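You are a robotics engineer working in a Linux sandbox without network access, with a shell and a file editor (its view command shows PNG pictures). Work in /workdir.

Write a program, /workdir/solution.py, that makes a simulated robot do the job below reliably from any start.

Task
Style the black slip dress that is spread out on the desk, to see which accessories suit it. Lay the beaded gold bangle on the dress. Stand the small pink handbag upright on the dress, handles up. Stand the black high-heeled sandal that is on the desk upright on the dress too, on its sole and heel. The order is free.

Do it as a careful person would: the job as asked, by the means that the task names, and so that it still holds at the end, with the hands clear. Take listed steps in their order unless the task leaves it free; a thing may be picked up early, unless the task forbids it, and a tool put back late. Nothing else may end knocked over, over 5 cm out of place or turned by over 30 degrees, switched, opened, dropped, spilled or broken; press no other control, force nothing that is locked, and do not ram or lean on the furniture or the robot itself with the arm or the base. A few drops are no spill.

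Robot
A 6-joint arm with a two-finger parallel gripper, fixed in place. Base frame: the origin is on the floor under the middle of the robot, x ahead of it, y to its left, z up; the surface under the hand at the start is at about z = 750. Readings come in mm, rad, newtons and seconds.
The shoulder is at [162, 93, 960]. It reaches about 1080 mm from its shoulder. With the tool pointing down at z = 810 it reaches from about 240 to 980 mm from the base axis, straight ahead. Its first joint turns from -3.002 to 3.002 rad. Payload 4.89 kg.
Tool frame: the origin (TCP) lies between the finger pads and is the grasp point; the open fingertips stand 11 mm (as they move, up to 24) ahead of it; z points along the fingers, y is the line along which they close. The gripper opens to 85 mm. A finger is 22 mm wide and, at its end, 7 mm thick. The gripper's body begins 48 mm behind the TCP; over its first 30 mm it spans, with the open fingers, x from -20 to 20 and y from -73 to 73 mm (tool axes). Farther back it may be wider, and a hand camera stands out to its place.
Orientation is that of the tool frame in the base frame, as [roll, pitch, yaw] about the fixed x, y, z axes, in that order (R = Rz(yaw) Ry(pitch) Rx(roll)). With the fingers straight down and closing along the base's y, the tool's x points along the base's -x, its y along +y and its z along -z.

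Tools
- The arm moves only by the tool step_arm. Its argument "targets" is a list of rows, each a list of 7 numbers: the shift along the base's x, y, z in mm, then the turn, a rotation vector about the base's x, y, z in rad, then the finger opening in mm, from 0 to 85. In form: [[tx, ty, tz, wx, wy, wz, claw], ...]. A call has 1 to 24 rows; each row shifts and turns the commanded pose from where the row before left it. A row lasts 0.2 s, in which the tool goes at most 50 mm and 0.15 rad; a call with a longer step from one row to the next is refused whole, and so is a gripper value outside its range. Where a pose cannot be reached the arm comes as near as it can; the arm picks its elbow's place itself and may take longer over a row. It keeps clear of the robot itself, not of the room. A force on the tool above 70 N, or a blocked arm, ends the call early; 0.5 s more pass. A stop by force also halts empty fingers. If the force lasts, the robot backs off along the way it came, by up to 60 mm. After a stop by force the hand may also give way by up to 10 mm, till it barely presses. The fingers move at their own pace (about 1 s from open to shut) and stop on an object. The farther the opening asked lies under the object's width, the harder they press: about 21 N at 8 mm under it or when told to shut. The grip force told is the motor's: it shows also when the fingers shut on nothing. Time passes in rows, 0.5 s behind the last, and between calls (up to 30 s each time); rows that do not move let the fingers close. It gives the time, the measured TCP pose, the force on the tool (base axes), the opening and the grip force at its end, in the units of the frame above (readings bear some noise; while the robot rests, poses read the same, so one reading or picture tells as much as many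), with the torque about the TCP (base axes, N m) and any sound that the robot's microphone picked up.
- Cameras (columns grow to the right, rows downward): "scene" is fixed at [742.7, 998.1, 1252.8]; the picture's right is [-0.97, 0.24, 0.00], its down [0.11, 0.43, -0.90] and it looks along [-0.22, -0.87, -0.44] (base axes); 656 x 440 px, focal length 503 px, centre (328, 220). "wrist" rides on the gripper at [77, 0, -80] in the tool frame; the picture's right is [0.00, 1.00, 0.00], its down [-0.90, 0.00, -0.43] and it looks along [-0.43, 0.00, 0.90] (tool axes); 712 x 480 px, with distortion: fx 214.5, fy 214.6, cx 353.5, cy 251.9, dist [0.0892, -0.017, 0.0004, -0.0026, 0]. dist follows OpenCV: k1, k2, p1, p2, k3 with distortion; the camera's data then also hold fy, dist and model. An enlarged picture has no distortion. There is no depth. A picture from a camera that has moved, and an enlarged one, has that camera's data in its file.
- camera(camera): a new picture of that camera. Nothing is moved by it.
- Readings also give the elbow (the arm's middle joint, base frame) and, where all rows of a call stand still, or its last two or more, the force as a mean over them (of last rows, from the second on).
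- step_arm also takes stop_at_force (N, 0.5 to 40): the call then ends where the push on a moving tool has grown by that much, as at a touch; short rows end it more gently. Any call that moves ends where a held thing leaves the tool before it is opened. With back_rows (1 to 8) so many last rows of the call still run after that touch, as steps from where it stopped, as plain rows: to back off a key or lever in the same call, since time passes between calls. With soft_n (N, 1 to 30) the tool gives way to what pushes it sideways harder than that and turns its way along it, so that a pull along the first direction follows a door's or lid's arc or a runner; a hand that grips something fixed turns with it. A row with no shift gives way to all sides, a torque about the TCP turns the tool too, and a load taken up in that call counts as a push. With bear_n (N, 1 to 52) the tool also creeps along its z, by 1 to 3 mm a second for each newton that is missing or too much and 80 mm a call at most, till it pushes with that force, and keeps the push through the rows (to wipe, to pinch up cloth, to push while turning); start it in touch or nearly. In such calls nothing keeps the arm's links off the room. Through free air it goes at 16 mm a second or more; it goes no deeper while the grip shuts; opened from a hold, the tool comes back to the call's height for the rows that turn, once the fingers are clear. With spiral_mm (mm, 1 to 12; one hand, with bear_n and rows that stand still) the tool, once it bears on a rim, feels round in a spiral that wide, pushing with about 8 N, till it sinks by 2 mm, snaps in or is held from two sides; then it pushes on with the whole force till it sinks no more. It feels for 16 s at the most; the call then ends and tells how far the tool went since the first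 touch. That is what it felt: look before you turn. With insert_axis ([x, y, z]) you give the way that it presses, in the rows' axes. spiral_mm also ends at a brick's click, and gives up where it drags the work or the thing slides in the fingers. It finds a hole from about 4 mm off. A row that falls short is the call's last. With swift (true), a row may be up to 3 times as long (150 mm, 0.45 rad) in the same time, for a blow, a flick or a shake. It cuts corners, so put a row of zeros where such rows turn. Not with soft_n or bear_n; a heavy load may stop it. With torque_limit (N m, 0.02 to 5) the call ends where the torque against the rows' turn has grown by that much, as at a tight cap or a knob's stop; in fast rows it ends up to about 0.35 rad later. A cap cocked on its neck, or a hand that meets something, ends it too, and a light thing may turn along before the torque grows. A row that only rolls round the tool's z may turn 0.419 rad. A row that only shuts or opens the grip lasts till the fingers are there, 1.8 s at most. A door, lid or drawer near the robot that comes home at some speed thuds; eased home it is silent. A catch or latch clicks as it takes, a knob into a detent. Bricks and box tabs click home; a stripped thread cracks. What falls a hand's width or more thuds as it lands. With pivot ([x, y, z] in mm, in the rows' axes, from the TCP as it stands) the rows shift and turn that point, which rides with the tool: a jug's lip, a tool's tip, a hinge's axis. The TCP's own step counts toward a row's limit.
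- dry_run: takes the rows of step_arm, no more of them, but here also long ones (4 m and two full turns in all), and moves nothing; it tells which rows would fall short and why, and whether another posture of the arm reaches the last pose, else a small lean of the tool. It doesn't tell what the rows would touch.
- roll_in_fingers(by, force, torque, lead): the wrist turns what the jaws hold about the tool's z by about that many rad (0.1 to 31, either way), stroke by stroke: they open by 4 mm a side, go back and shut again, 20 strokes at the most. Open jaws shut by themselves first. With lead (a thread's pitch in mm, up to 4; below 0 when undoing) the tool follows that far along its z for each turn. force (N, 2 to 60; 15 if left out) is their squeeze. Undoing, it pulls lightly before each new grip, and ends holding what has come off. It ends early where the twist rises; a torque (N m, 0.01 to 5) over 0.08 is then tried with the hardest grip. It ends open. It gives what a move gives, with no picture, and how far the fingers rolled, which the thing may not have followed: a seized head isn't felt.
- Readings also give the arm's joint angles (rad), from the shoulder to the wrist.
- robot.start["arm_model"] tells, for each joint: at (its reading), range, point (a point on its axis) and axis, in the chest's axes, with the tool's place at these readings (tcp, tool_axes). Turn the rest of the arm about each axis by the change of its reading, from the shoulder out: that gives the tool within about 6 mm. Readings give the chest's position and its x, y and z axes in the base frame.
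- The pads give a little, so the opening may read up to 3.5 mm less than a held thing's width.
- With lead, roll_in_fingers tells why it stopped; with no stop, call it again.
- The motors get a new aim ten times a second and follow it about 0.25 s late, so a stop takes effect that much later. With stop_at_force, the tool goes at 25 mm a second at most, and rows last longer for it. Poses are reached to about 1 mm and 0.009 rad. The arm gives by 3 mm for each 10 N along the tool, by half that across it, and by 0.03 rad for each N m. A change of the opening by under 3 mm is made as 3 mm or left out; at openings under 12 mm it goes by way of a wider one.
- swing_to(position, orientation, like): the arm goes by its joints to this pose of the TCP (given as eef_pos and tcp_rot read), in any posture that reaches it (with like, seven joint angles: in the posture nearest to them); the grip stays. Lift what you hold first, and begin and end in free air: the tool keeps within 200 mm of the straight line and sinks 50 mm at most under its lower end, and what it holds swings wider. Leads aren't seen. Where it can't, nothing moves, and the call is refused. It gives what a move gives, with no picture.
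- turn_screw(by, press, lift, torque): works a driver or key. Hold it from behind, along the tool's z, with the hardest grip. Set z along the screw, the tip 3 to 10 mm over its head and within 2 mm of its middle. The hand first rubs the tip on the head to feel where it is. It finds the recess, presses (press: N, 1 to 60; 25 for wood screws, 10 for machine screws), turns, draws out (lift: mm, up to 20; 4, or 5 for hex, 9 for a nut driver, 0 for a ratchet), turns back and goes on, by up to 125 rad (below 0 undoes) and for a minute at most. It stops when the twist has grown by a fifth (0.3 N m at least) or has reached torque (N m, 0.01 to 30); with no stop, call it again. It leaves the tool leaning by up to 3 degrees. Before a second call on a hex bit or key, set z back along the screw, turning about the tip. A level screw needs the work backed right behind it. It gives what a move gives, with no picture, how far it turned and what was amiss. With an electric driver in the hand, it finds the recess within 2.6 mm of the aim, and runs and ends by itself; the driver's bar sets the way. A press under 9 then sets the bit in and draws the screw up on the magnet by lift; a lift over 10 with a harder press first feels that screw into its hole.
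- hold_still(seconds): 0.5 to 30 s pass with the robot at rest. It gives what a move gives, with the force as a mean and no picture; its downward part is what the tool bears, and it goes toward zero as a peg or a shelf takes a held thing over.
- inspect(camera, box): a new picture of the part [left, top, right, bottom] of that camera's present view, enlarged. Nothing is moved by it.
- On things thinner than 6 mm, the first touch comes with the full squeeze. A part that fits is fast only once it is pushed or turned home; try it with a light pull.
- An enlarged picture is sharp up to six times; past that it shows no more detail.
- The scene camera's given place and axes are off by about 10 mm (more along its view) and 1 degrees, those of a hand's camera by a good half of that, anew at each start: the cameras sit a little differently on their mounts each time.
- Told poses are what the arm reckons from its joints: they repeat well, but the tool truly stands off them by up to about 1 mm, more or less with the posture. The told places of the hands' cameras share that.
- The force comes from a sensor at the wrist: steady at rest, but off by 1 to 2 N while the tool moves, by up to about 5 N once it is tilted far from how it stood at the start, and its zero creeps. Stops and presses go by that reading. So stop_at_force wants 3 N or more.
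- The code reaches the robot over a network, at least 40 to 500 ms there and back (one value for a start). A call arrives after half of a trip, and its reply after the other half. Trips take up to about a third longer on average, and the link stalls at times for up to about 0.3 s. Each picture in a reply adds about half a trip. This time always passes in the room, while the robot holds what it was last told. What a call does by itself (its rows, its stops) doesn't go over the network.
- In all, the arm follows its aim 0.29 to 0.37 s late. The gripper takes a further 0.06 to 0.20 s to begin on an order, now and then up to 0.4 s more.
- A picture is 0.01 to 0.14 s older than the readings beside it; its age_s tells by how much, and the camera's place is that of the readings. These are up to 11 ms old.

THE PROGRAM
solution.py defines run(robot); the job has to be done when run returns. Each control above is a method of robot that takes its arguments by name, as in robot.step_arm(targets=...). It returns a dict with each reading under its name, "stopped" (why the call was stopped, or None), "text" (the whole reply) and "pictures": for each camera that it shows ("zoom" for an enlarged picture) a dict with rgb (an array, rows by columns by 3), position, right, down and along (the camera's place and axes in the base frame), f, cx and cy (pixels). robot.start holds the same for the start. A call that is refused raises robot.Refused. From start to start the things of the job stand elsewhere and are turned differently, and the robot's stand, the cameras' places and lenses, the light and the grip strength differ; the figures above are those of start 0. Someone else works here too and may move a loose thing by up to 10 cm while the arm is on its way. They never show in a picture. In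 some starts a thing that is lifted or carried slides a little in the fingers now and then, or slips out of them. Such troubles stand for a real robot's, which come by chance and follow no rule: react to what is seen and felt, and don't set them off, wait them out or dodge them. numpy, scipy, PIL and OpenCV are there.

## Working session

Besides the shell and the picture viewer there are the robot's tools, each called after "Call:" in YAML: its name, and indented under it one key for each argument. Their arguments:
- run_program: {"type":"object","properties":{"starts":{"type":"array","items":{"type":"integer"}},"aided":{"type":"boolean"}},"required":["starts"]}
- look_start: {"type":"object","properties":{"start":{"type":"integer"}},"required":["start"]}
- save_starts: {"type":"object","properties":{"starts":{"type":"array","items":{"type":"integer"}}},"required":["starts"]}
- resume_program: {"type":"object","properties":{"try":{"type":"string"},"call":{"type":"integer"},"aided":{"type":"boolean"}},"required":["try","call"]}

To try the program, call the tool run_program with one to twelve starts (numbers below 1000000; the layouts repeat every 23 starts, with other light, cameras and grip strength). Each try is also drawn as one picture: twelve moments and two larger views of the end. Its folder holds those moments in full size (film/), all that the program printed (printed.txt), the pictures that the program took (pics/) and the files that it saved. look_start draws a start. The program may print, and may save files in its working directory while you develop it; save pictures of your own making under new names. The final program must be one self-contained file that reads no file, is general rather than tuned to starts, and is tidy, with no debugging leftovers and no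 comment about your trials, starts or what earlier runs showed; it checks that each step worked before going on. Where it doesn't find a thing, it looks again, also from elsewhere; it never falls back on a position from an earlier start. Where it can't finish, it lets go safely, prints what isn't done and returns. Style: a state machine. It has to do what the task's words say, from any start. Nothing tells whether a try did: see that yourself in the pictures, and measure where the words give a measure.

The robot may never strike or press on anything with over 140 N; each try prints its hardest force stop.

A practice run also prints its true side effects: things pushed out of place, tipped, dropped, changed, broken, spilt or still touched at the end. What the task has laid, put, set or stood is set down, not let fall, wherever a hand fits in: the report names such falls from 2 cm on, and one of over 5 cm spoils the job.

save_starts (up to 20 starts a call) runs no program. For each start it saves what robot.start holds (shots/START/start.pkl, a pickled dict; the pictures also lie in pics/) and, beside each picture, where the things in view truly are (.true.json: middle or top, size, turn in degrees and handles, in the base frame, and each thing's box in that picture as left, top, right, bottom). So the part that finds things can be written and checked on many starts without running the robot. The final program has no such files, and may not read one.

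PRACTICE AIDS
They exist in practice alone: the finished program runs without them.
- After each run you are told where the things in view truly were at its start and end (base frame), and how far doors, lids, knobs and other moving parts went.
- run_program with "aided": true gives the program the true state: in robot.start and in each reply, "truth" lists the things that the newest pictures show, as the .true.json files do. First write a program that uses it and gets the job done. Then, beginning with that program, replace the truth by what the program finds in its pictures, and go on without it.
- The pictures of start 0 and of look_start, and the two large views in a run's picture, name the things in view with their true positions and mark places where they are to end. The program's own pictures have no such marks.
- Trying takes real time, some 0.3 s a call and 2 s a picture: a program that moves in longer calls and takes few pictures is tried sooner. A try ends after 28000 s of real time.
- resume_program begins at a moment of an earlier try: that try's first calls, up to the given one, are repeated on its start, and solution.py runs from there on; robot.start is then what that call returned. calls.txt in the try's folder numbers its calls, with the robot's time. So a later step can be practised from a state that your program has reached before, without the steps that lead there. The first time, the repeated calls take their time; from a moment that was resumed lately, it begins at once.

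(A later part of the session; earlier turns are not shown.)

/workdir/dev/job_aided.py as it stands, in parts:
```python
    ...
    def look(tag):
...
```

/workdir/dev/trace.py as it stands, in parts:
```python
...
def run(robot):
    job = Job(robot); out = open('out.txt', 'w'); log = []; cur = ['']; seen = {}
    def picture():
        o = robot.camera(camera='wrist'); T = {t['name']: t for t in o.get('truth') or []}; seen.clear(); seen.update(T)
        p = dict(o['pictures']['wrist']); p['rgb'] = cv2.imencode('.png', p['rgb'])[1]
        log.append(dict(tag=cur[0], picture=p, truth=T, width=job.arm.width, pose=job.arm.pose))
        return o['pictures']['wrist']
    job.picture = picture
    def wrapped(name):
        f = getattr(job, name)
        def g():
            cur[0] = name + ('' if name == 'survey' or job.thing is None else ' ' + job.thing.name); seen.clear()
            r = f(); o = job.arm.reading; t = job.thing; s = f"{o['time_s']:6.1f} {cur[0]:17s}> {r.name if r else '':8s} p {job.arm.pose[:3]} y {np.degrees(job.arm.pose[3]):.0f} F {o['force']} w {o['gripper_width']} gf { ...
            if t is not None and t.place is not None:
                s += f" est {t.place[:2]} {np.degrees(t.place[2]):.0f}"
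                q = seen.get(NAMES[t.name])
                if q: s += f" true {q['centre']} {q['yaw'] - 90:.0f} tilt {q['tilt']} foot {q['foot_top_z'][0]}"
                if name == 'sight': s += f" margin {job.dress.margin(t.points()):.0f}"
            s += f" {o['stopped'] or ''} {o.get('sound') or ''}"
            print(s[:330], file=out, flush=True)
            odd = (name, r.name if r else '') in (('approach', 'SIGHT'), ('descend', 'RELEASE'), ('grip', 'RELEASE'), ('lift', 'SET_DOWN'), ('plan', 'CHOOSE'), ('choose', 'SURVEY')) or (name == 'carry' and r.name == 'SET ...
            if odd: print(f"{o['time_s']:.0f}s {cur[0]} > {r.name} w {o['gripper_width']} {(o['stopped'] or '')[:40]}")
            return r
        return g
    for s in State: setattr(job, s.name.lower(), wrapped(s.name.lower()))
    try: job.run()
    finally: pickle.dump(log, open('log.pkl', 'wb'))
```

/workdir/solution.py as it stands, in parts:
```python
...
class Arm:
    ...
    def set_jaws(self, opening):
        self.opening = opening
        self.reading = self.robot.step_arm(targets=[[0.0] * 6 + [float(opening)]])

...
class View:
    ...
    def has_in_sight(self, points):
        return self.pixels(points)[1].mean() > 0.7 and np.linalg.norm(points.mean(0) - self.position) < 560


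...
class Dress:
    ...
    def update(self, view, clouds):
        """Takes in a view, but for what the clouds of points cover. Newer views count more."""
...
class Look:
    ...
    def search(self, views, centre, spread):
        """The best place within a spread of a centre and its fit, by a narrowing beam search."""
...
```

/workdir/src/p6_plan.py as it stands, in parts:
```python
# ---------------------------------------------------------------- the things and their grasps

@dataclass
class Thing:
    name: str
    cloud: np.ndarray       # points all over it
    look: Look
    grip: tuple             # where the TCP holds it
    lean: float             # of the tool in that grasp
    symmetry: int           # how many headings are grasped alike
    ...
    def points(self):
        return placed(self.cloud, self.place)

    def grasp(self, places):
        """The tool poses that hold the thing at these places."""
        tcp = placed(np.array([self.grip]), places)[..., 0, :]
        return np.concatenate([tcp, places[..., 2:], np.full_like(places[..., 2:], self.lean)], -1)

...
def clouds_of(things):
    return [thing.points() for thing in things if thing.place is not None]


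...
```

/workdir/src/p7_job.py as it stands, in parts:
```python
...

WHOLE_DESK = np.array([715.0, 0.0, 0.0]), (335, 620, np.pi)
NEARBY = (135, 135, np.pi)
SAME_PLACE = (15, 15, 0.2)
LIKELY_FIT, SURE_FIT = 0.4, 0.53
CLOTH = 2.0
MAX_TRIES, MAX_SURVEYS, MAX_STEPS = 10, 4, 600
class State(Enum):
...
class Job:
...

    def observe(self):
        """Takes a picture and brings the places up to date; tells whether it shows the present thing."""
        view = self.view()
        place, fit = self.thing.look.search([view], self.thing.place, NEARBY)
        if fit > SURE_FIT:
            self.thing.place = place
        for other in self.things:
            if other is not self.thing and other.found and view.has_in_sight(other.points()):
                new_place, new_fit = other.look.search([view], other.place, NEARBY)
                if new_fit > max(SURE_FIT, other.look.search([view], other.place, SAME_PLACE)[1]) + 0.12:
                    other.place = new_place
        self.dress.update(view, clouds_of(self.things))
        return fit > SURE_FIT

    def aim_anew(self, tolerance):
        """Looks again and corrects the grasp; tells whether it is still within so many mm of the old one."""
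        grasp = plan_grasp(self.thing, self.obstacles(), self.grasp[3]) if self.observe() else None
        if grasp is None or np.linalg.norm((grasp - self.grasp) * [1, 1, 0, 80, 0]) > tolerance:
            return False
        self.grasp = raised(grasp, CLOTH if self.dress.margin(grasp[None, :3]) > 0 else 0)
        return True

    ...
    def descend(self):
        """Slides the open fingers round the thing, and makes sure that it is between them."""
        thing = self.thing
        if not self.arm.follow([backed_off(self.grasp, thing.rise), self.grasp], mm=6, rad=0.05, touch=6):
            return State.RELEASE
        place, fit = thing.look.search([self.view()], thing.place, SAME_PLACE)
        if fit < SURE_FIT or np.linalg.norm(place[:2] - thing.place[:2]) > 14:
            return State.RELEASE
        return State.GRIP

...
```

```bash
cd /workdir; python3 - <<'EOF'
p='src/p7_job.py'; s=open(p).read()
old=s[s.index("    def observe(self):"):s.index("    def aim_anew(")]
new='''    def observe(self):
        """Takes a picture and brings the places up to date; tells whether it shows the present thing."""
        view = self.view()
        place, fit, _ = self.thing.locate(view)
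        if fit > SURE_FIT:
            self.thing.place = place
        for other in self.things:
            if other is not self.thing and other.found and view.has_in_sight(other.points()):
                other_place, other_fit, moved = other.locate(view)
                if moved and other_fit > SURE_FIT + CLEARLY_BETTER:
                    other.place = other_place
        self.dress.update(view, clouds_of(self.things))
        return fit > SURE_FIT

'''
s=s.replace(old,new)
s=s.replace('''WHOLE_DESK = np.array([715.0, 0.0, 0.0]), (335, 620, np.pi)
NEARBY = (135, 135, np.pi)
SAME_PLACE = (15, 15, 0.2)
LIKELY_FIT, SURE_FIT = 0.4, 0.53
''','')
s=s.replace("np.linalg.norm(place[:2] - thing.place[:2]) > 14","np.linalg.norm(place[:2] - thing.place[:2]) > 22")
open(p,'w').write(s)
p='src/p6_plan.py'; s=open(p).read()
s=s.replace('''# ---------------------------------------------------------------- the things and their grasps

''','''# ---------------------------------------------------------------- the things and their grasps

WHOLE_DESK = np.array([715.0, 0.0, 0.0]), (335, 620, np.pi)
NEARBY = (135, 135, np.pi)
SAME_PLACE = (15, 15, 0.2)
LIKELY_FIT, SURE_FIT, CLEARLY_BETTER = 0.35, 0.53, 0.1


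''')
s=s.replace('''    def grasp(self, places):''','''    def locate(self, view):
        """Its place in a view, the fit, and whether it has moved: a new place must fit clearly better."""
        near, far = (self.look.search([view], self.place, spread) for spread in (SAME_PLACE, NEARBY))
        moved = far[1] > near[1] + CLEARLY_BETTER
        return (*(far if moved else near), moved)

    def grasp(self, places):''')
open(p,'w').write(s)
EOF
cat > dev/fault.py <<'EOF'


BAGS = [(438,-218),(531,-85),(612,-346),(538,-199),(500,-509),(674,-374),(548,-447),(560,-445),(613,-237),(433,-321),(563,-173),(505,-278)]
def inject(job, robot):
    once = set()
    def first(key):
        if key in once: return False
        once.add(key); print('INJECT', key, robot_time()); return True
    robot_time = lambda: job.arm.reading['time_s']
    def case():
        b = [t for t in job.things if t.name == 'handbag'][0]
        if 'case' not in job.__dict__: job.case = (int(np.argmin(np.linalg.norm(np.array(BAGS) - b.place[:2], axis=1))) + SHIFT) % 12
        return job.case
    def drop():
        sq = job.thing.squeeze
        job.arm.set_jaws(job.thing.opening); job.arm.set_jaws(sq)
    def shift(t, d):
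        t.place = t.place + [d[0], d[1], d[2]]
        if job.grasp is not None and job.thing is t: job.grasp = job.grasp + [d[0], d[1], 0, 0, 0]
    carry, survey, sight, aim, descend = job.carry, job.survey, job.sight, job.aim_anew, job.descend
    n = [0]
    def carry2():
        c, name = case(), job.thing.name; n[0] += 1
        if (c, name) in ((0, 'handbag'), (1, 'bangle')) and len(job.legs) == 6 and first('drop early ' + name): drop()
        if (c, name) in ((8, 'handbag'), (9, 'bangle'), (2, 'sandal')) and len(job.legs) == 2 and first('drop late ' + name): drop()
        if (c, name) == (10, 'sandal') and len(job.legs) == 5 and first('refuse'): robot.step_arm(targets=[[500.0, 0, 0, 0, 0, 0, 45]])
        return carry()
    def survey2():
        r = survey(); c = case()
        if c == 3 and first('all shifted'):
            for t, d in zip(job.things, ((70, 70, 0.4), (-30, -95, -0.4), (95, -30, 0))): shift(t, d)
        if c == 6 and first('lost all'):
            for t in job.things: t.found, t.place = False, None
        return r
    def sight2():
        r = sight()
        if case() == 4 and r is State.PLAN and first('shift after sight ' + job.thing.name): job.grasp = None; shift(job.thing, (60, 80, 0.3))
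        return r
    def aim2(tol):
        r = aim(tol)
        if case() == 5 and tol == 30 and r and first('shift between ' + job.thing.name): shift(job.thing, (-20, 95, 0))
        if case() == 11 and tol == 30 and r and first('small shift between ' + job.thing.name): shift(job.thing, (30, -25, 0))
        if case() == 7 and tol == 18 and r and first('shift before descend ' + job.thing.name): shift(job.thing, (45, -40, 0))
        return r
    job.carry, job.survey, job.sight, job.aim_anew = carry2, survey2, sight2, aim2
SHIFT = 0
EOF
python3 - <<'EOF'
p='/workdir/dev/trace.py'; s=open(p).read()
if 'inject' not in s:
    s=s.replace("    job.picture = picture\n","    job.picture = picture\n    if 'inject' in globals(): inject(job, robot)\n")
    open(p,'w').write(s)
EOF
cat > build.sh <<'EOF'
#!/bin/sh
cd /workdir
cat src/p[1-7]*.py > solution.py
[ -n "$1" ] && cat dev/trace.py >> solution.py
[ "$1" = fault ] && cat dev/fault.py >> solution.py
python3 -c "import ast;ast.parse(open('solution.py').read())" && wc -l solution.py
EOF
./build.sh fault
```

```text
1156 solution.py
```

Call:
run_program:
  starts: [92,93,94,95,96,97,98,99,100,101,102,103]
  aided: true

```text
start 92: the program ran to its end; ended at 221 s after 131 calls; force stops 0; side effects: none; picture: runs/011_start92/film.png
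truly, at the start (base frame, mm): beaded bangle middle [551.0, 491.0, 755.0], turned 15.0 degrees; slip dress middle [905.0, -1.0, 752.0], its own corners (two of the hem, then the upper outer ends) [[675.0, -373.0, 751.0], [1134.0, -374.0, 751.0], [1013.0, 549.0, 751.0], [798.0, 549.0, 751.0]], the middle of its top edge [905.0, 349.0, 751.0], 100% lying open; small handbag middle [438.0, -218.0, 876.0], turned -180.0 degrees; black evening sandal middle [559.0, 152.0, 833.0], turned 175.0 degrees
truly, at the end (base frame, mm): beaded bangle middle [801.0, 256.0, 759.0], turned 9.0 degrees; slip dress middle [905.0, -1.0, 752.0], its own corners (two of the hem, then the upper outer ends) [[675.0, -373.0, 751.0], [1134.0, -374.0, 751.0], [1013.0, 549.0, 751.0], [798.0, 549.0, 751.0]], the middle of its top edge [905.0, 349.0, 751.0], 100% lying open; small handbag middle [839.0, -152.0, 878.0], turned -179.0 degrees; black evening sandal middle [931.0, 76.0, 836.0], turned -170.0 degrees
truly, parts that move: jewellery box lid turns from 0 (shut) to 105 (open) degrees: -0 at the start, -0 to -0 on the way, -0 at the end; notebook cover turns from 178 (shut) to 0 (open) degrees: 0 at the start, 0 to 0 on the way, 0 at the end
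INJECT drop early handbag 48.0
53s carry handbag > SET_DOWN w 41.5 
Done: the handbag, the sandal and the bangle are on the dress.

start 93: the program ran to its end; ended at 246 s after 135 calls; force stops 0; side effects: none; picture: runs/011_start93/film.png
truly, at the start (base frame, mm): beaded bangle middle [582.0, 98.0, 755.0], turned 87.0 degrees; slip dress middle [905.0, 49.0, 752.0], its own corners (two of the hem, then the upper outer ends) [[675.0, -323.0, 751.0], [1134.0, -324.0, 751.0], [1013.0, 599.0, 751.0], [798.0, 599.0, 751.0]], the middle of its top edge [905.0, 399.0, 751.0], 100% lying open; small handbag middle [531.0, -85.0, 876.0], turned 129.0 degrees; black evening sandal middle [441.0, 191.0, 833.0], turned -1.0 degrees
truly, at the end (base frame, mm): slip dress middle [905.0, 50.0, 752.0], its own corners (two of the hem, then the upper outer ends) [[675.0, -323.0, 751.0], [1134.0, -323.0, 751.0], [1013.0, 599.0, 751.0], [797.0, 599.0, 751.0]], the middle of its top edge [904.0, 399.0, 751.0], 100% lying open; small handbag middle [870.0, -101.0, 878.0], turned 129.0 degrees; black evening sandal middle [794.0, 124.0, 836.0], turned -2.0 degrees
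truly, parts that move: jewellery box lid turns from 0 (shut) to 105 (open) degrees: -0 at the start, -0 to -0 on the way, -0 at the end
INJECT drop early bangle 183.0
189s carry bangle > SET_DOWN w 0.0 
Done: the handbag, the sandal and the bangle are on the dress.

start 94: the program ran to its end; ended at 214 s after 126 calls; force stops 0; side effects: none; picture: runs/011_start94/film.png
truly, at the start (base frame, mm): beaded bangle middle [555.0, 237.0, 755.0], turned -100.0 degrees; slip dress middle [955.0, -1.0, 752.0], its own corners (two of the hem, then the upper outer ends) [[725.0, -373.0, 751.0], [1184.0, -374.0, 751.0], [1063.0, 549.0, 751.0], [848.0, 549.0, 751.0]], the middle of its top edge [955.0, 349.0, 751.0], 100% lying open; small handbag middle [612.0, -346.0, 876.0], turned -161.0 degrees; black evening sandal middle [595.0, 87.0, 833.0], turned -80.0 degrees
truly, at the end (base frame, mm): beaded bangle middle [880.0, 251.0, 759.0], turned -112.0 degrees; slip dress middle [961.0, -3.0, 752.0], its own corners (two of the hem, then the upper outer ends) [[719.0, -368.0, 751.0], [1184.0, -374.0, 751.0], [1062.0, 548.0, 751.0], [843.0, 537.0, 751.0]], the middle of its top edge [960.0, 345.0, 751.0], 100% lying open; small handbag middle [886.0, -150.0, 878.0], turned -162.0 degrees; black evening sandal middle [915.0, 81.0, 836.0], turned -81.0 degrees
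INJECT drop late sandal 113.7
120s carry sandal > SET_DOWN w 56.7 
Done: the handbag, the sandal and the bangle are on the dress.

start 95: the program ran to its end; ended at 187 s after 108 calls; force stops 0; side effects: none; picture: runs/011_start95/film.png
truly, at the start (base frame, mm): beaded bangle middle [571.0, 423.0, 755.0], turned -52.0 degrees; slip dress middle [905.0, -1.0, 752.0], its own corners (two of the hem, then the upper outer ends) [[675.0, -373.0, 751.0], [1134.0, -374.0, 751.0], [1013.0, 549.0, 751.0], [798.0, 549.0, 751.0]], the middle of its top edge [905.0, 349.0, 751.0], 100% lying open; small handbag middle [538.0, -199.0, 876.0], turned -100.0 degrees; black evening sandal middle [577.0, 23.0, 833.0], turned -157.0 degrees
truly, at the end (base frame, mm): beaded bangle middle [930.0, 266.0, 759.0], turned 1.0 degrees; slip dress middle [905.0, -1.0, 752.0], its own corners (two of the hem, then the upper outer ends) [[675.0, -373.0, 751.0], [1134.0, -374.0, 751.0], [1013.0, 549.0, 751.0], [798.0, 549.0, 751.0]], the middle of its top edge [905.0, 349.0, 751.0], 100% lying open; small handbag middle [844.0, -153.0, 878.0], turned -100.0 degrees; black evening sandal middle [886.0, 75.0, 836.0], turned -157.0 degrees
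truly, parts that move: jewellery box lid turns from 0 (shut) to 105 (open) degrees: -0 at the start, -0 to -0 on the way, -0 at the end; notebook cover turns from 178 (shut) to 0 (open) degrees: 0 at the start, 0 to 0 on the way, 0 at the end
INJECT all shifted 10.1
Done: the handbag, the sandal and the bangle are on the dress.

start 96: the program ran to its end; ended at 284 s after 134 calls; force stops 0; side effects: none; picture: runs/011_start96/film.png
truly, at the start (base frame, mm): beaded bangle middle [549.0, 402.0, 755.0], turned -46.0 degrees; slip dress middle [855.0, -51.0, 752.0], its own corners (two of the hem, then the upper outer ends) [[625.0, -423.0, 751.0], [1084.0, -424.0, 751.0], [963.0, 499.0, 751.0], [748.0, 499.0, 751.0]], the middle of its top edge [855.0, 299.0, 751.0], 100% lying open; small handbag middle [500.0, -509.0, 876.0], turned 127.0 degrees; black evening sandal middle [472.0, -52.0, 833.0], turned -141.0 degrees
truly, at the end (base frame, mm): beaded bangle middle [910.0, 206.0, 759.0], turned -46.0 degrees; slip dress middle [855.0, -51.0, 752.0], its own corners (two of the hem, then the upper outer ends) [[625.0, -423.0, 751.0], [1084.0, -424.0, 751.0], [963.0, 499.0, 751.0], [748.0, 499.0, 751.0]], the middle of its top edge [855.0, 299.0, 751.0], 100% lying open; small handbag middle [815.0, -195.0, 878.0], turned 127.0 degrees; black evening sandal middle [880.0, 27.0, 836.0], turned -141.0 degrees
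truly, parts that move: lint roller drum turns from 0 (shut) to 360 (open) degrees: 0 at the start, 0 to 0 on the way, 0 at the end; jewellery box lid turns from 0 (shut) to 105 (open) degrees: -0 at the start, -0 to -0 on the way, -0 at the end; notebook cover turns from 178 (shut) to 0 (open) degrees: 0 at the start, 0 to 0 on the way, 0 at the end
INJECT shift after sight handbag 23.2
28s approach handbag > SIGHT w 85.2 
INJECT shift after sight sandal 118.2
122s approach sandal > SIGHT w 85.2 
INJECT shift after sight bangle 206.7
210s approach bangle > SIGHT w 48.0 
Done: the handbag, the sandal and the bangle are on the dress.

start 97: the program ran to its end; ended at 225 s after 134 calls; force stops 0; side effects: none; picture: runs/011_start97/film.png
truly, at the start (base frame, mm): beaded bangle middle [556.0, 506.0, 755.0], turned -113.0 degrees; slip dress middle [955.0, 49.0, 752.0], its own corners (two of the hem, then the upper outer ends) [[725.0, -323.0, 751.0], [1184.0, -324.0, 751.0], [1063.0, 599.0, 751.0], [848.0, 599.0, 751.0]], the middle of its top edge [955.0, 399.0, 751.0], 100% lying open; small handbag middle [674.0, -374.0, 876.0], turned -1.0 degrees; black evening sandal middle [556.0, -117.0, 833.0], turned 127.0 degrees
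truly, at the end (base frame, mm): beaded bangle middle [880.0, 356.0, 759.0], turned -83.0 degrees; slip dress middle [955.0, 48.0, 752.0], its own corners (two of the hem, then the upper outer ends) [[725.0, -323.0, 751.0], [1184.0, -324.0, 751.0], [1063.0, 599.0, 751.0], [847.0, 598.0, 751.0]], the middle of its top edge [955.0, 399.0, 751.0], 100% lying open; small handbag middle [828.0, -89.0, 878.0], turned 3.0 degrees; black evening sandal middle [926.0, 145.0, 836.0], turned -173.0 degrees
truly, parts that move: lint roller drum turns from 0 (shut) to 360 (open) degrees: 0 at the start, 0 to 0 on the way, 0 at the end; jewellery box lid turns from 0 (shut) to 105 (open) degrees: -0 at the start, -0 to -0 on the way, -0 at the end; notebook cover turns from 178 (shut) to 0 (open) degrees: 0 at the start, 0 to 0 on the way, 0 at the end
INJECT shift between handbag 23.2
25s approach handbag > SIGHT w 85.3 
INJECT shift between sandal 91.3
94s approach sandal > SIGHT w 85.3 
INJECT shift between bangle 169.3
172s approach bangle > SIGHT w 48.1 
Done: the handbag, the sandal and the bangle are on the dress.

start 98: the program ran to its end; ended at 256 s after 143 calls; force stops 0; side effects: none; picture: runs/011_start98/film.png
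truly, at the start (base frame, mm): beaded bangle middle [601.0, 287.0, 755.0], turned 96.0 degrees; slip dress middle [905.0, -51.0, 752.0], its own corners (two of the hem, then the upper outer ends) [[675.0, -423.0, 751.0], [1134.0, -424.0, 751.0], [1013.0, 499.0, 751.0], [798.0, 499.0, 751.0]], the middle of its top edge [905.0, 299.0, 751.0], 100% lying open; small handbag middle [548.0, -447.0, 876.0], turned -133.0 degrees; black evening sandal middle [494.0, -27.0, 833.0], turned -151.0 degrees
truly, at the end (base frame, mm): beaded bangle middle [930.0, 210.0, 759.0], turned 118.0 degrees; slip dress middle [905.0, -51.0, 752.0], its own corners (two of the hem, then the upper outer ends) [[675.0, -423.0, 751.0], [1134.0, -424.0, 751.0], [1013.0, 499.0, 751.0], [798.0, 499.0, 751.0]], the middle of its top edge [905.0, 299.0, 751.0], 100% lying open; small handbag middle [871.0, -204.0, 878.0], turned -133.0 degrees; black evening sandal middle [886.0, 31.0, 836.0], turned -152.0 degrees
truly, parts that move: jewellery box lid turns from 0 (shut) to 105 (open) degrees: -0 at the start, -0 to -0 on the way, -0 at the end
INJECT lost all 10.5
10s choose > SURVEY w 85.2 
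131s carry sandal > SET_DOWN w 56.4 stopped in row 10: the force on the tool
Done: the handbag, the sandal and the bangle are on the dress.

start 99: the program ran to its end; ended at 242 s after 138 calls; force stops 0; side effects: none; picture: runs/011_start99/film.png
truly, at the start (base frame, mm): beaded bangle middle [485.0, 317.0, 755.0], turned -93.0 degrees; slip dress middle [955.0, -1.0, 752.0], its own corners (two of the hem, then the upper outer ends) [[725.0, -373.0, 751.0], [1184.0, -374.0, 751.0], [1063.0, 549.0, 751.0], [848.0, 549.0, 751.0]], the middle of its top edge [955.0, 349.0, 751.0], 100% lying open; small handbag middle [560.0, -445.0, 876.0], turned -98.0 degrees; black evening sandal middle [624.0, 49.0, 833.0], turned 160.0 degrees
truly, at the end (base frame, mm): beaded bangle middle [870.0, 291.0, 759.0], turned -94.0 degrees; slip dress middle [953.0, -1.0, 752.0], its own corners (two of the hem, then the upper outer ends) [[719.0, -372.0, 751.0], [1184.0, -374.0, 751.0], [1063.0, 549.0, 751.0], [848.0, 549.0, 751.0]], the middle of its top edge [955.0, 349.0, 751.0], 100% lying open; small handbag middle [880.0, -162.0, 878.0], turned -98.0 degrees; black evening sandal middle [856.0, 80.0, 836.0], turned 160.0 degrees
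truly, parts that move: lint roller drum turns from 0 (shut) to 360 (open) degrees: 0 at the start, 0 to 0 on the way, 0 at the end
INJECT shift before descend handbag 24.1
30s descend handbag > RELEASE w 85.2 
INJECT shift before descend sandal 106.2
115s descend sandal > RELEASE w 85.2 stopped in row 5: the force on the tool 
INJECT shift before descend bangle 176.1
182s descend bangle > RELEASE w 48.0 
Done: the handbag, the sandal and the bangle are on the dress.

start 100: the program ran to its end; ended at 213 s after 123 calls; force stops 0; side effects: none; picture: runs/011_start100/film.png
truly, at the start (base frame, mm): beaded bangle middle [570.0, 400.0, 755.0], turned 118.0 degrees; slip dress middle [955.0, 49.0, 752.0], its own corners (two of the hem, then the upper outer ends) [[725.0, -323.0, 751.0], [1184.0, -324.0, 751.0], [1063.0, 599.0, 751.0], [848.0, 599.0, 751.0]], the middle of its top edge [955.0, 399.0, 751.0], 100% lying open; small handbag middle [613.0, -237.0, 876.0], turned -109.0 degrees; black evening sandal middle [540.0, 61.0, 833.0], turned -45.0 degrees
truly, at the end (base frame, mm): beaded bangle middle [886.0, 341.0, 759.0], turned 143.0 degrees; slip dress middle [952.0, 50.0, 752.0], its own corners (two of the hem, then the upper outer ends) [[715.0, -320.0, 751.0], [1184.0, -324.0, 751.0], [1063.0, 599.0, 751.0], [847.0, 598.0, 751.0]], the middle of its top edge [955.0, 399.0, 751.0], 100% lying open; small handbag middle [877.0, -99.0, 878.0], turned -110.0 degrees; black evening sandal middle [855.0, 141.0, 836.0], turned -15.0 degrees
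truly, parts that move: jewellery box lid turns from 0 (shut) to 105 (open) degrees: -0 at the start, -0 to -0 on the way, -0 at the end
INJECT drop late handbag 56.5
62s carry handbag > SET_DOWN w 37.8 stopped in row 3: the force on the tool 
Done: the handbag, the sandal and the bangle are on the dress.

start 101: the program ran to its end; ended at 224 s after 128 calls; force stops 0; side effects: none; picture: runs/011_start101/film.png
truly, at the start (base frame, mm): beaded bangle middle [464.0, 314.0, 755.0], turned 119.0 degrees; slip dress middle [855.0, -51.0, 752.0], its own corners (two of the hem, then the upper outer ends) [[625.0, -423.0, 751.0], [1084.0, -424.0, 751.0], [963.0, 499.0, 751.0], [748.0, 499.0, 751.0]], the middle of its top edge [855.0, 299.0, 751.0], 100% lying open; small handbag middle [433.0, -321.0, 876.0], turned 151.0 degrees; black evening sandal middle [491.0, -54.0, 833.0], turned 92.0 degrees
truly, at the end (base frame, mm): beaded bangle middle [786.0, 207.0, 759.0], turned 113.0 degrees; slip dress middle [855.0, -51.0, 752.0], its own corners (two of the hem, then the upper outer ends) [[625.0, -423.0, 751.0], [1084.0, -424.0, 751.0], [963.0, 499.0, 751.0], [747.0, 498.0, 751.0]], the middle of its top edge [855.0, 299.0, 751.0], 100% lying open; small handbag middle [856.0, -215.0, 878.0], turned 151.0 degrees; black evening sandal middle [804.0, 38.0, 836.0], turned 122.0 degrees
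truly, parts that move: jewellery box lid turns from 0 (shut) to 105 (open) degrees: -0 at the start, -0 to -0 on the way, -0 at the end
INJECT drop late bangle 174.2
180s carry bangle > SET_DOWN w 0.0 
Done: the handbag, the sandal and the bangle are on the dress.

start 102: the program ran to its end; ended at 132 s after 63 calls; force stops 0; side effects: none; picture: runs/011_start102/film.png
truly, at the start (base frame, mm): beaded bangle middle [544.0, 502.0, 755.0], turned 14.0 degrees; slip dress middle [905.0, 49.0, 752.0], its own corners (two of the hem, then the upper outer ends) [[675.0, -323.0, 751.0], [1134.0, -324.0, 751.0], [1013.0, 599.0, 751.0], [798.0, 599.0, 751.0]], the middle of its top edge [905.0, 399.0, 751.0], 100% lying open; small handbag middle [563.0, -173.0, 876.0], turned -45.0 degrees; black evening sandal middle [586.0, 73.0, 833.0], turned -19.0 degrees
truly, at the end (base frame, mm): beaded bangle middle [544.0, 502.0, 755.0], turned 14.0 degrees; slip dress middle [905.0, 49.0, 752.0], its own corners (two of the hem, then the upper outer ends) [[675.0, -323.0, 751.0], [1134.0, -324.0, 751.0], [1013.0, 599.0, 751.0], [798.0, 599.0, 751.0]], the middle of its top edge [905.0, 399.0, 751.0], 100% lying open; small handbag middle [847.0, -93.0, 878.0], turned -46.0 degrees; black evening sandal middle [624.0, 81.0, 833.0], turned -19.0 degrees
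INJECT refuse 117.4
The robot refused a call in state CARRY: row 1 steps farther than a row can; nothing moved
Not done: the sandal is not on the dress.
Not done: the bangle is not on the dress.

start 103: the program ran to its end; ended at 273 s after 168 calls; force stops 0; side effects: none; picture: runs/011_start103/film.png
truly, at the start (base frame, mm): beaded bangle middle [477.0, 232.0, 755.0], turned -27.0 degrees; slip dress middle [905.0, -1.0, 752.0], its own corners (two of the hem, then the upper outer ends) [[675.0, -373.0, 751.0], [1134.0, -374.0, 751.0], [1013.0, 549.0, 751.0], [798.0, 549.0, 751.0]], the middle of its top edge [905.0, 349.0, 751.0], 100% lying open; small handbag middle [505.0, -278.0, 876.0], turned -131.0 degrees; black evening sandal middle [536.0, 28.0, 833.0], turned 60.0 degrees
truly, at the end (base frame, mm): beaded bangle middle [874.0, 261.0, 759.0], turned -34.0 degrees; slip dress middle [905.0, -1.0, 752.0], its own corners (two of the hem, then the upper outer ends) [[675.0, -373.0, 751.0], [1134.0, -374.0, 751.0], [1013.0, 549.0, 751.0], [797.0, 548.0, 751.0]], the middle of its top edge [905.0, 349.0, 751.0], 100% lying open; small handbag middle [865.0, -150.0, 878.0], turned -130.0 degrees; black evening sandal middle [855.0, 79.0, 836.0], turned -57.0 degrees
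INJECT small shift between handbag 21.6
23s approach handbag > SIGHT w 85.0 
INJECT small shift between sandal 90.8
93s approach sandal > SIGHT w 85.0 
122s carry sandal > SET_DOWN w 56.9 
168s carry sandal > SET_DOWN w 56.9 
INJECT small shift between bangle 214.0
216s approach bangle > SIGHT w 48.0 
Done: the handbag, the sandal and the bangle are on the dress.
```

```bash
cd /workdir; grep bangle runs/011_start93/out.txt | tail -22 | cut -c1-200; echo; grep -n "sandal" runs/011_start94/out.txt | cut -c1-220 | sed -n '8,30p'
```

```text
 178.1 carry bangle     > CARRY    p [639.5 233.4 797.6] y 180 F [0.4, 0.2, -0.4] w 13.9 gf 31.8 #34 est [576.2 100. ] 0  
 180.6 carry bangle     > CARRY    p [660.5 267.9 797.7] y 180 F [0.2, 0.5, 0.1] w 13.9 gf 32.0 #34 est [576.2 100. ] 0  
 183.0 carry bangle     > CARRY    p [681.1 302.  797.5] y 180 F [0.2, -0.1, 0.1] w 13.9 gf 32.0 #34 est [576.2 100. ] 0  
 188.9 carry bangle     > SET_DOWN p [701.3 335.  798.5] y 180 F [0.3, -0.1, 0.0] w 0.0 gf 23.0 #34 est [576.2 100. ] 0  
 188.9 set_down bangle  > RELEASE  p [701.3 335.  798.5] y 180 F [0.3, -0.1, 0.0] w 0.0 gf 23.0 #34 est [701.4 303.5] 180  
 192.7 release bangle   > SIGHT    p [701.6 334.9 868.6] y 180 F [0.6, 0.2, -0.2] w 48.3 gf 0.1 #34 est [701.4 303.5] 180  
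 195.4 sight bangle     > PLAN     p [ 591.2  304.  1149.6] y 180 F [0.8, 0.0, 0.2] w 85.3 gf 0.0 #35 est [680.7 274.1] 180 true [685.0, 275.0, 757.0] -11 tilt 2 foot 748.0 margin 0  
 195.4 plan bangle      > APPROACH p [ 591.2  304.  1149.6] y 180 F [0.8, 0.0, 0.2] w 85.3 gf 0.0 #35 est [680.7 274.1] 180  
 200.4 approach bangle  > DESCEND  p [681.6 306.2 846. ] y 180 F [0.6, 0.6, 0.4] w 48.3 gf 0.1 #37 est [678.9 277.3] 180 true [685.0, 275.0, 757.0] -11 tilt 2 foot 748.0  
 204.7 descend bangle   > GRIP     p [678.3 308.9 776.2] y 180 F [0.5, 0.4, 0.8] w 48.3 gf 0.0 #38 est [678.9 277.3] 180 true [685.0, 275.0, 757.0] -11 tilt 2 foot 748.0  
 208.2 grip bangle      > LIFT     p [678.3 309.  776.2] y 180 F [0.3, 0.6, 0.5] w 11.6 gf 32.1 #38 est [678.9 277.3] 180  
 210.2 lift bangle      > CARRY    p [679.2 308.8 798. ] y 180 F [0.4, 0.2, -0.5] w 11.6 gf 31.9 #38 est [678.9 277.3] 180  
 212.8 carry bangle     > CARRY    p [711.  336.1 797.6] y 180 F [0.4, 0.0, -0.4] w 11.6 gf 31.8 #38 est [678.9 277.3] 180  
 215.5 carry bangle     > CARRY    p [742.9 362.3 798.3] y 180 F [0.2, -0.2, -0.3] w 11.6 gf 32.1 #38 est [678.9 277.3] 180  
 218.2 carry bangle     > CARRY    p [775.6 387.7 797.9] y 180 F [0.2, 0.3, -0.4] w 11.6 gf 31.9 #38 est [678.9 277.3] 180  
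 220.6 carry bangle     > CARRY    p [806.8 369.6 797.6] y 180 F [0.0, 0.8, 0.0] w 11.6 gf 31.8 #38 est [678.9 277.3] 180  
 223.0 carry bangle     > CARRY    p [838.5 350.1 798.4] y 180 F [-0.2, 0.6, 0.2] w 11.6 gf 31.9 #38 est [678.9 277.3] 180  
 225.5 carry bangle     > SET_DOWN p [869.8 331.9 797.8] y 180 F [-0.1, 0.8, -0.4] w 11.6 gf 32.1 #38 est [678.9 277.3] 180  
 229.7 set_down bangle  > RELEASE  p [870.1 332.2 776.9] y 180 F [0.2, 0.6, 1.7] w 11.2 gf 31.1 #38 est [870.1 300.7] 180 stopped in row 17: the force on the tool changed by as much as was asked; the 
 233.5 release bangle   > SIGHT    p [870.3 331.9 846.8] y 180 F [0.4, 0.9, -0.5] w 47.9 gf 0.0 #38 est [870.1 300.7] 180  
 237.1 sight bangle     > CHOOSE   p [ 760.9  300.7 1150.1] y 180 F [0.2, -0.1, -0.1] w 85.3 gf 0.0 #39 est [867.6 300.1] 180 true [871.0, 301.0, 759.0] -22 tilt 0 foot 751.0 margin 65  
 237.1 choose bangle    > SIGHT    p [ 760.9  300.7 1150.1] y 180 F [0.2, -0.1, -0.1] w 85.3 gf 0.0 #39 est [793.4 120.8] 267  

28: 102.7 carry sandal     > CARRY    p [704.   93.2 817.1] y 191 F [-0.3, 0.1, -2.4] w 56.7 gf 22.9 #18 est [594.1  87.2] 191 true [673.0, 87.0, 852.0] -170 tilt 0 foot 768.0  
29: 105.5 carry sandal     > CARRY    p [744.4  93.3 818.1] y 191 F [-0.5, 0.2, -1.5] w 56.7 gf 22.8 #19 est [594.1  87.2] 191 true [713.0, 87.0, 852.0] -170 tilt 0 foot 769.0  
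30: 108.1 carry sandal     > CARRY    p [784.3  92.  818.1] y 191 F [0.1, 0.5, -2.0] w 56.7 gf 22.8 #20 est [594.1  87.2] 191 true [753.0, 86.0, 853.0] -170 tilt 0 foot 768.0  
31: 110.9 carry sandal     > CARRY    p [824.8  91.9 818.3] y 191 F [-0.4, 0.1, -2.2] w 56.7 gf 23.1 #21 est [594.1  87.2] 191 true [794.0, 85.0, 853.0] -170 tilt 1 foot 768.0  
32: 113.7 carry sandal     > CARRY    p [865.3  89.8 818. ] y 190 F [-0.2, 0.0, -1.7] w 56.7 gf 22.6 #22 est [594.1  87.2] 191 true [834.0, 84.0, 852.0] -170 tilt 1 foot 768.0  
33: 119.6 carry sandal     > SET_DOWN p [905.7  88.5 818. ] y 191 F [-2.0, -0.8, 3.5] w 56.7 gf 23.3 #23 est [594.1  87.2] 191 true [872.0, 82.0, 835.0] -170 tilt 0 foot 751.0  
34: 121.3 set_down sandal  > RELEASE  p [905.3  88.3 818. ] y 191 F [-0.4, -0.6, 2.0] w 56.7 gf 22.7 #23 est [873.3  80.1] 191 stopped in row 4: the force on the tool changed by as much as was asked; the commanded pose n
35: 125.6 release sandal   > SIGHT    p [847.7  77.9 921.6] y 191 F [0.7, 0.2, 0.4] w 85.3 gf 0.1 #23 est [873.3  80.1] 191  
36: 127.7 sight sandal     > PLAN     p [ 763.4   79.4 1150.7] y 180 F [-0.7, 0.2, 0.3] w 85.3 gf 0.1 #24 est [866.7  82. ] 190 true [871.0, 81.0, 835.0] -170 tilt 0 foot 752.0 margin 3  
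37: 127.7 plan sandal      > APPROACH p [ 763.4   79.4 1150.7] y 180 F [-0.7, 0.2, 0.3] w 85.3 gf 0.1 #24 est [866.7  82. ] 190  
38: 133.3 approach sandal  > DESCEND  p [842.3  79.  906.8] y 190 F [0.3, 0.3, 0.4] w 85.3 gf 0.2 #26 est [870.5  81. ] 190 true [871.0, 81.0, 835.0] -170 tilt 0 foot 752.0  
39: 139.5 descend sandal   > GRIP     p [902.2  88.4 800.5] y 190 F [0.2, -0.1, 0.4] w 85.3 gf 0.0 #27 est [870.5  81. ] 190 true [871.0, 81.0, 835.0] -170 tilt 0 foot 752.0  
40: 142.6 grip sandal      > LIFT     p [902.1  88.3 800.8] y 190 F [-0.1, -0.2, 0.9] w 56.7 gf 22.4 #28 est [870.5  81. ] 190 true [871.0, 82.0, 835.0] -170 tilt 1 foot 751.0  
41: 144.6 lift sandal      > CARRY    p [902.6  89.5 819.5] y 190 F [0.1, -0.1, -2.4] w 56.7 gf 22.7 #29 est [870.5  81. ] 190 true [871.0, 84.0, 854.0] -171 tilt 1 foot 770.0  
42: 146.6 carry sandal     > CARRY    p [923.7  88.2 818.4] y 190 F [-0.2, -0.1, -2.0] w 56.7 gf 22.6 #30 est [870.5  81. ] 190 true [892.0, 83.0, 853.0] -171 tilt 1 foot 769.0  
43: 148.6 carry sandal     > SET_DOWN p [946.5  87.5 817.9] y 190 F [-0.6, -0.1, -1.7] w 56.7 gf 22.7 #31 est [870.5  81. ] 190 true [915.0, 82.0, 852.0] -171 tilt 1 foot 768.0  
44: 152.6 set_down sandal  > RELEASE  p [946.8  87.5 801. ] y 190 F [-0.6, -0.1, 1.0] w 56.7 gf 22.6 #31 est [914.6  79.9] 190 stopped in row 15: the force on the tool changed by as much as was asked; the commanded pose 
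45: 156.6 release sandal   > SIGHT    p [887.7  77.4 904.3] y 190 F [-0.1, -0.2, 0.4] w 85.3 gf 0.0 #31 est [914.6  79.9] 190  
46: 158.8 sight sandal     > CHOOSE   p [ 804.    80.3 1150.9] y 180 F [0.0, -0.1, -0.4] w 85.3 gf 0.0 #32 est [910.9  81.8] 189 true [915.0, 82.0, 836.0] -171 tilt 1 foot 751.0 margin 30  
47: 158.8 choose sandal    > SIGHT    p [ 804.    80.3 1150.9] y 180 F [0.0, -0.1, -0.4] w 85.3 gf 0.0 #32 est [551.2 240. ] 0  
66: 208.4 sight sandal     > CHOOSE   p [ 801.2   81.7 1150.3] y 180 F [-0.3, 0.3, 0.5] w 85.3 gf 0.2 #38 est [910.9  82.7] 190 true [915.0, 81.0, 836.0] -171 tilt 0 foot 752.0 margin 21  
67: 208.4 choose sandal    > SIGHT    p [ 801.2   81.7 1150.3] y 180 F [-0.3, 0.3, 0.5] w 85.3 gf 0.2 #38 est [ 884.7 -149.8] 109  
```

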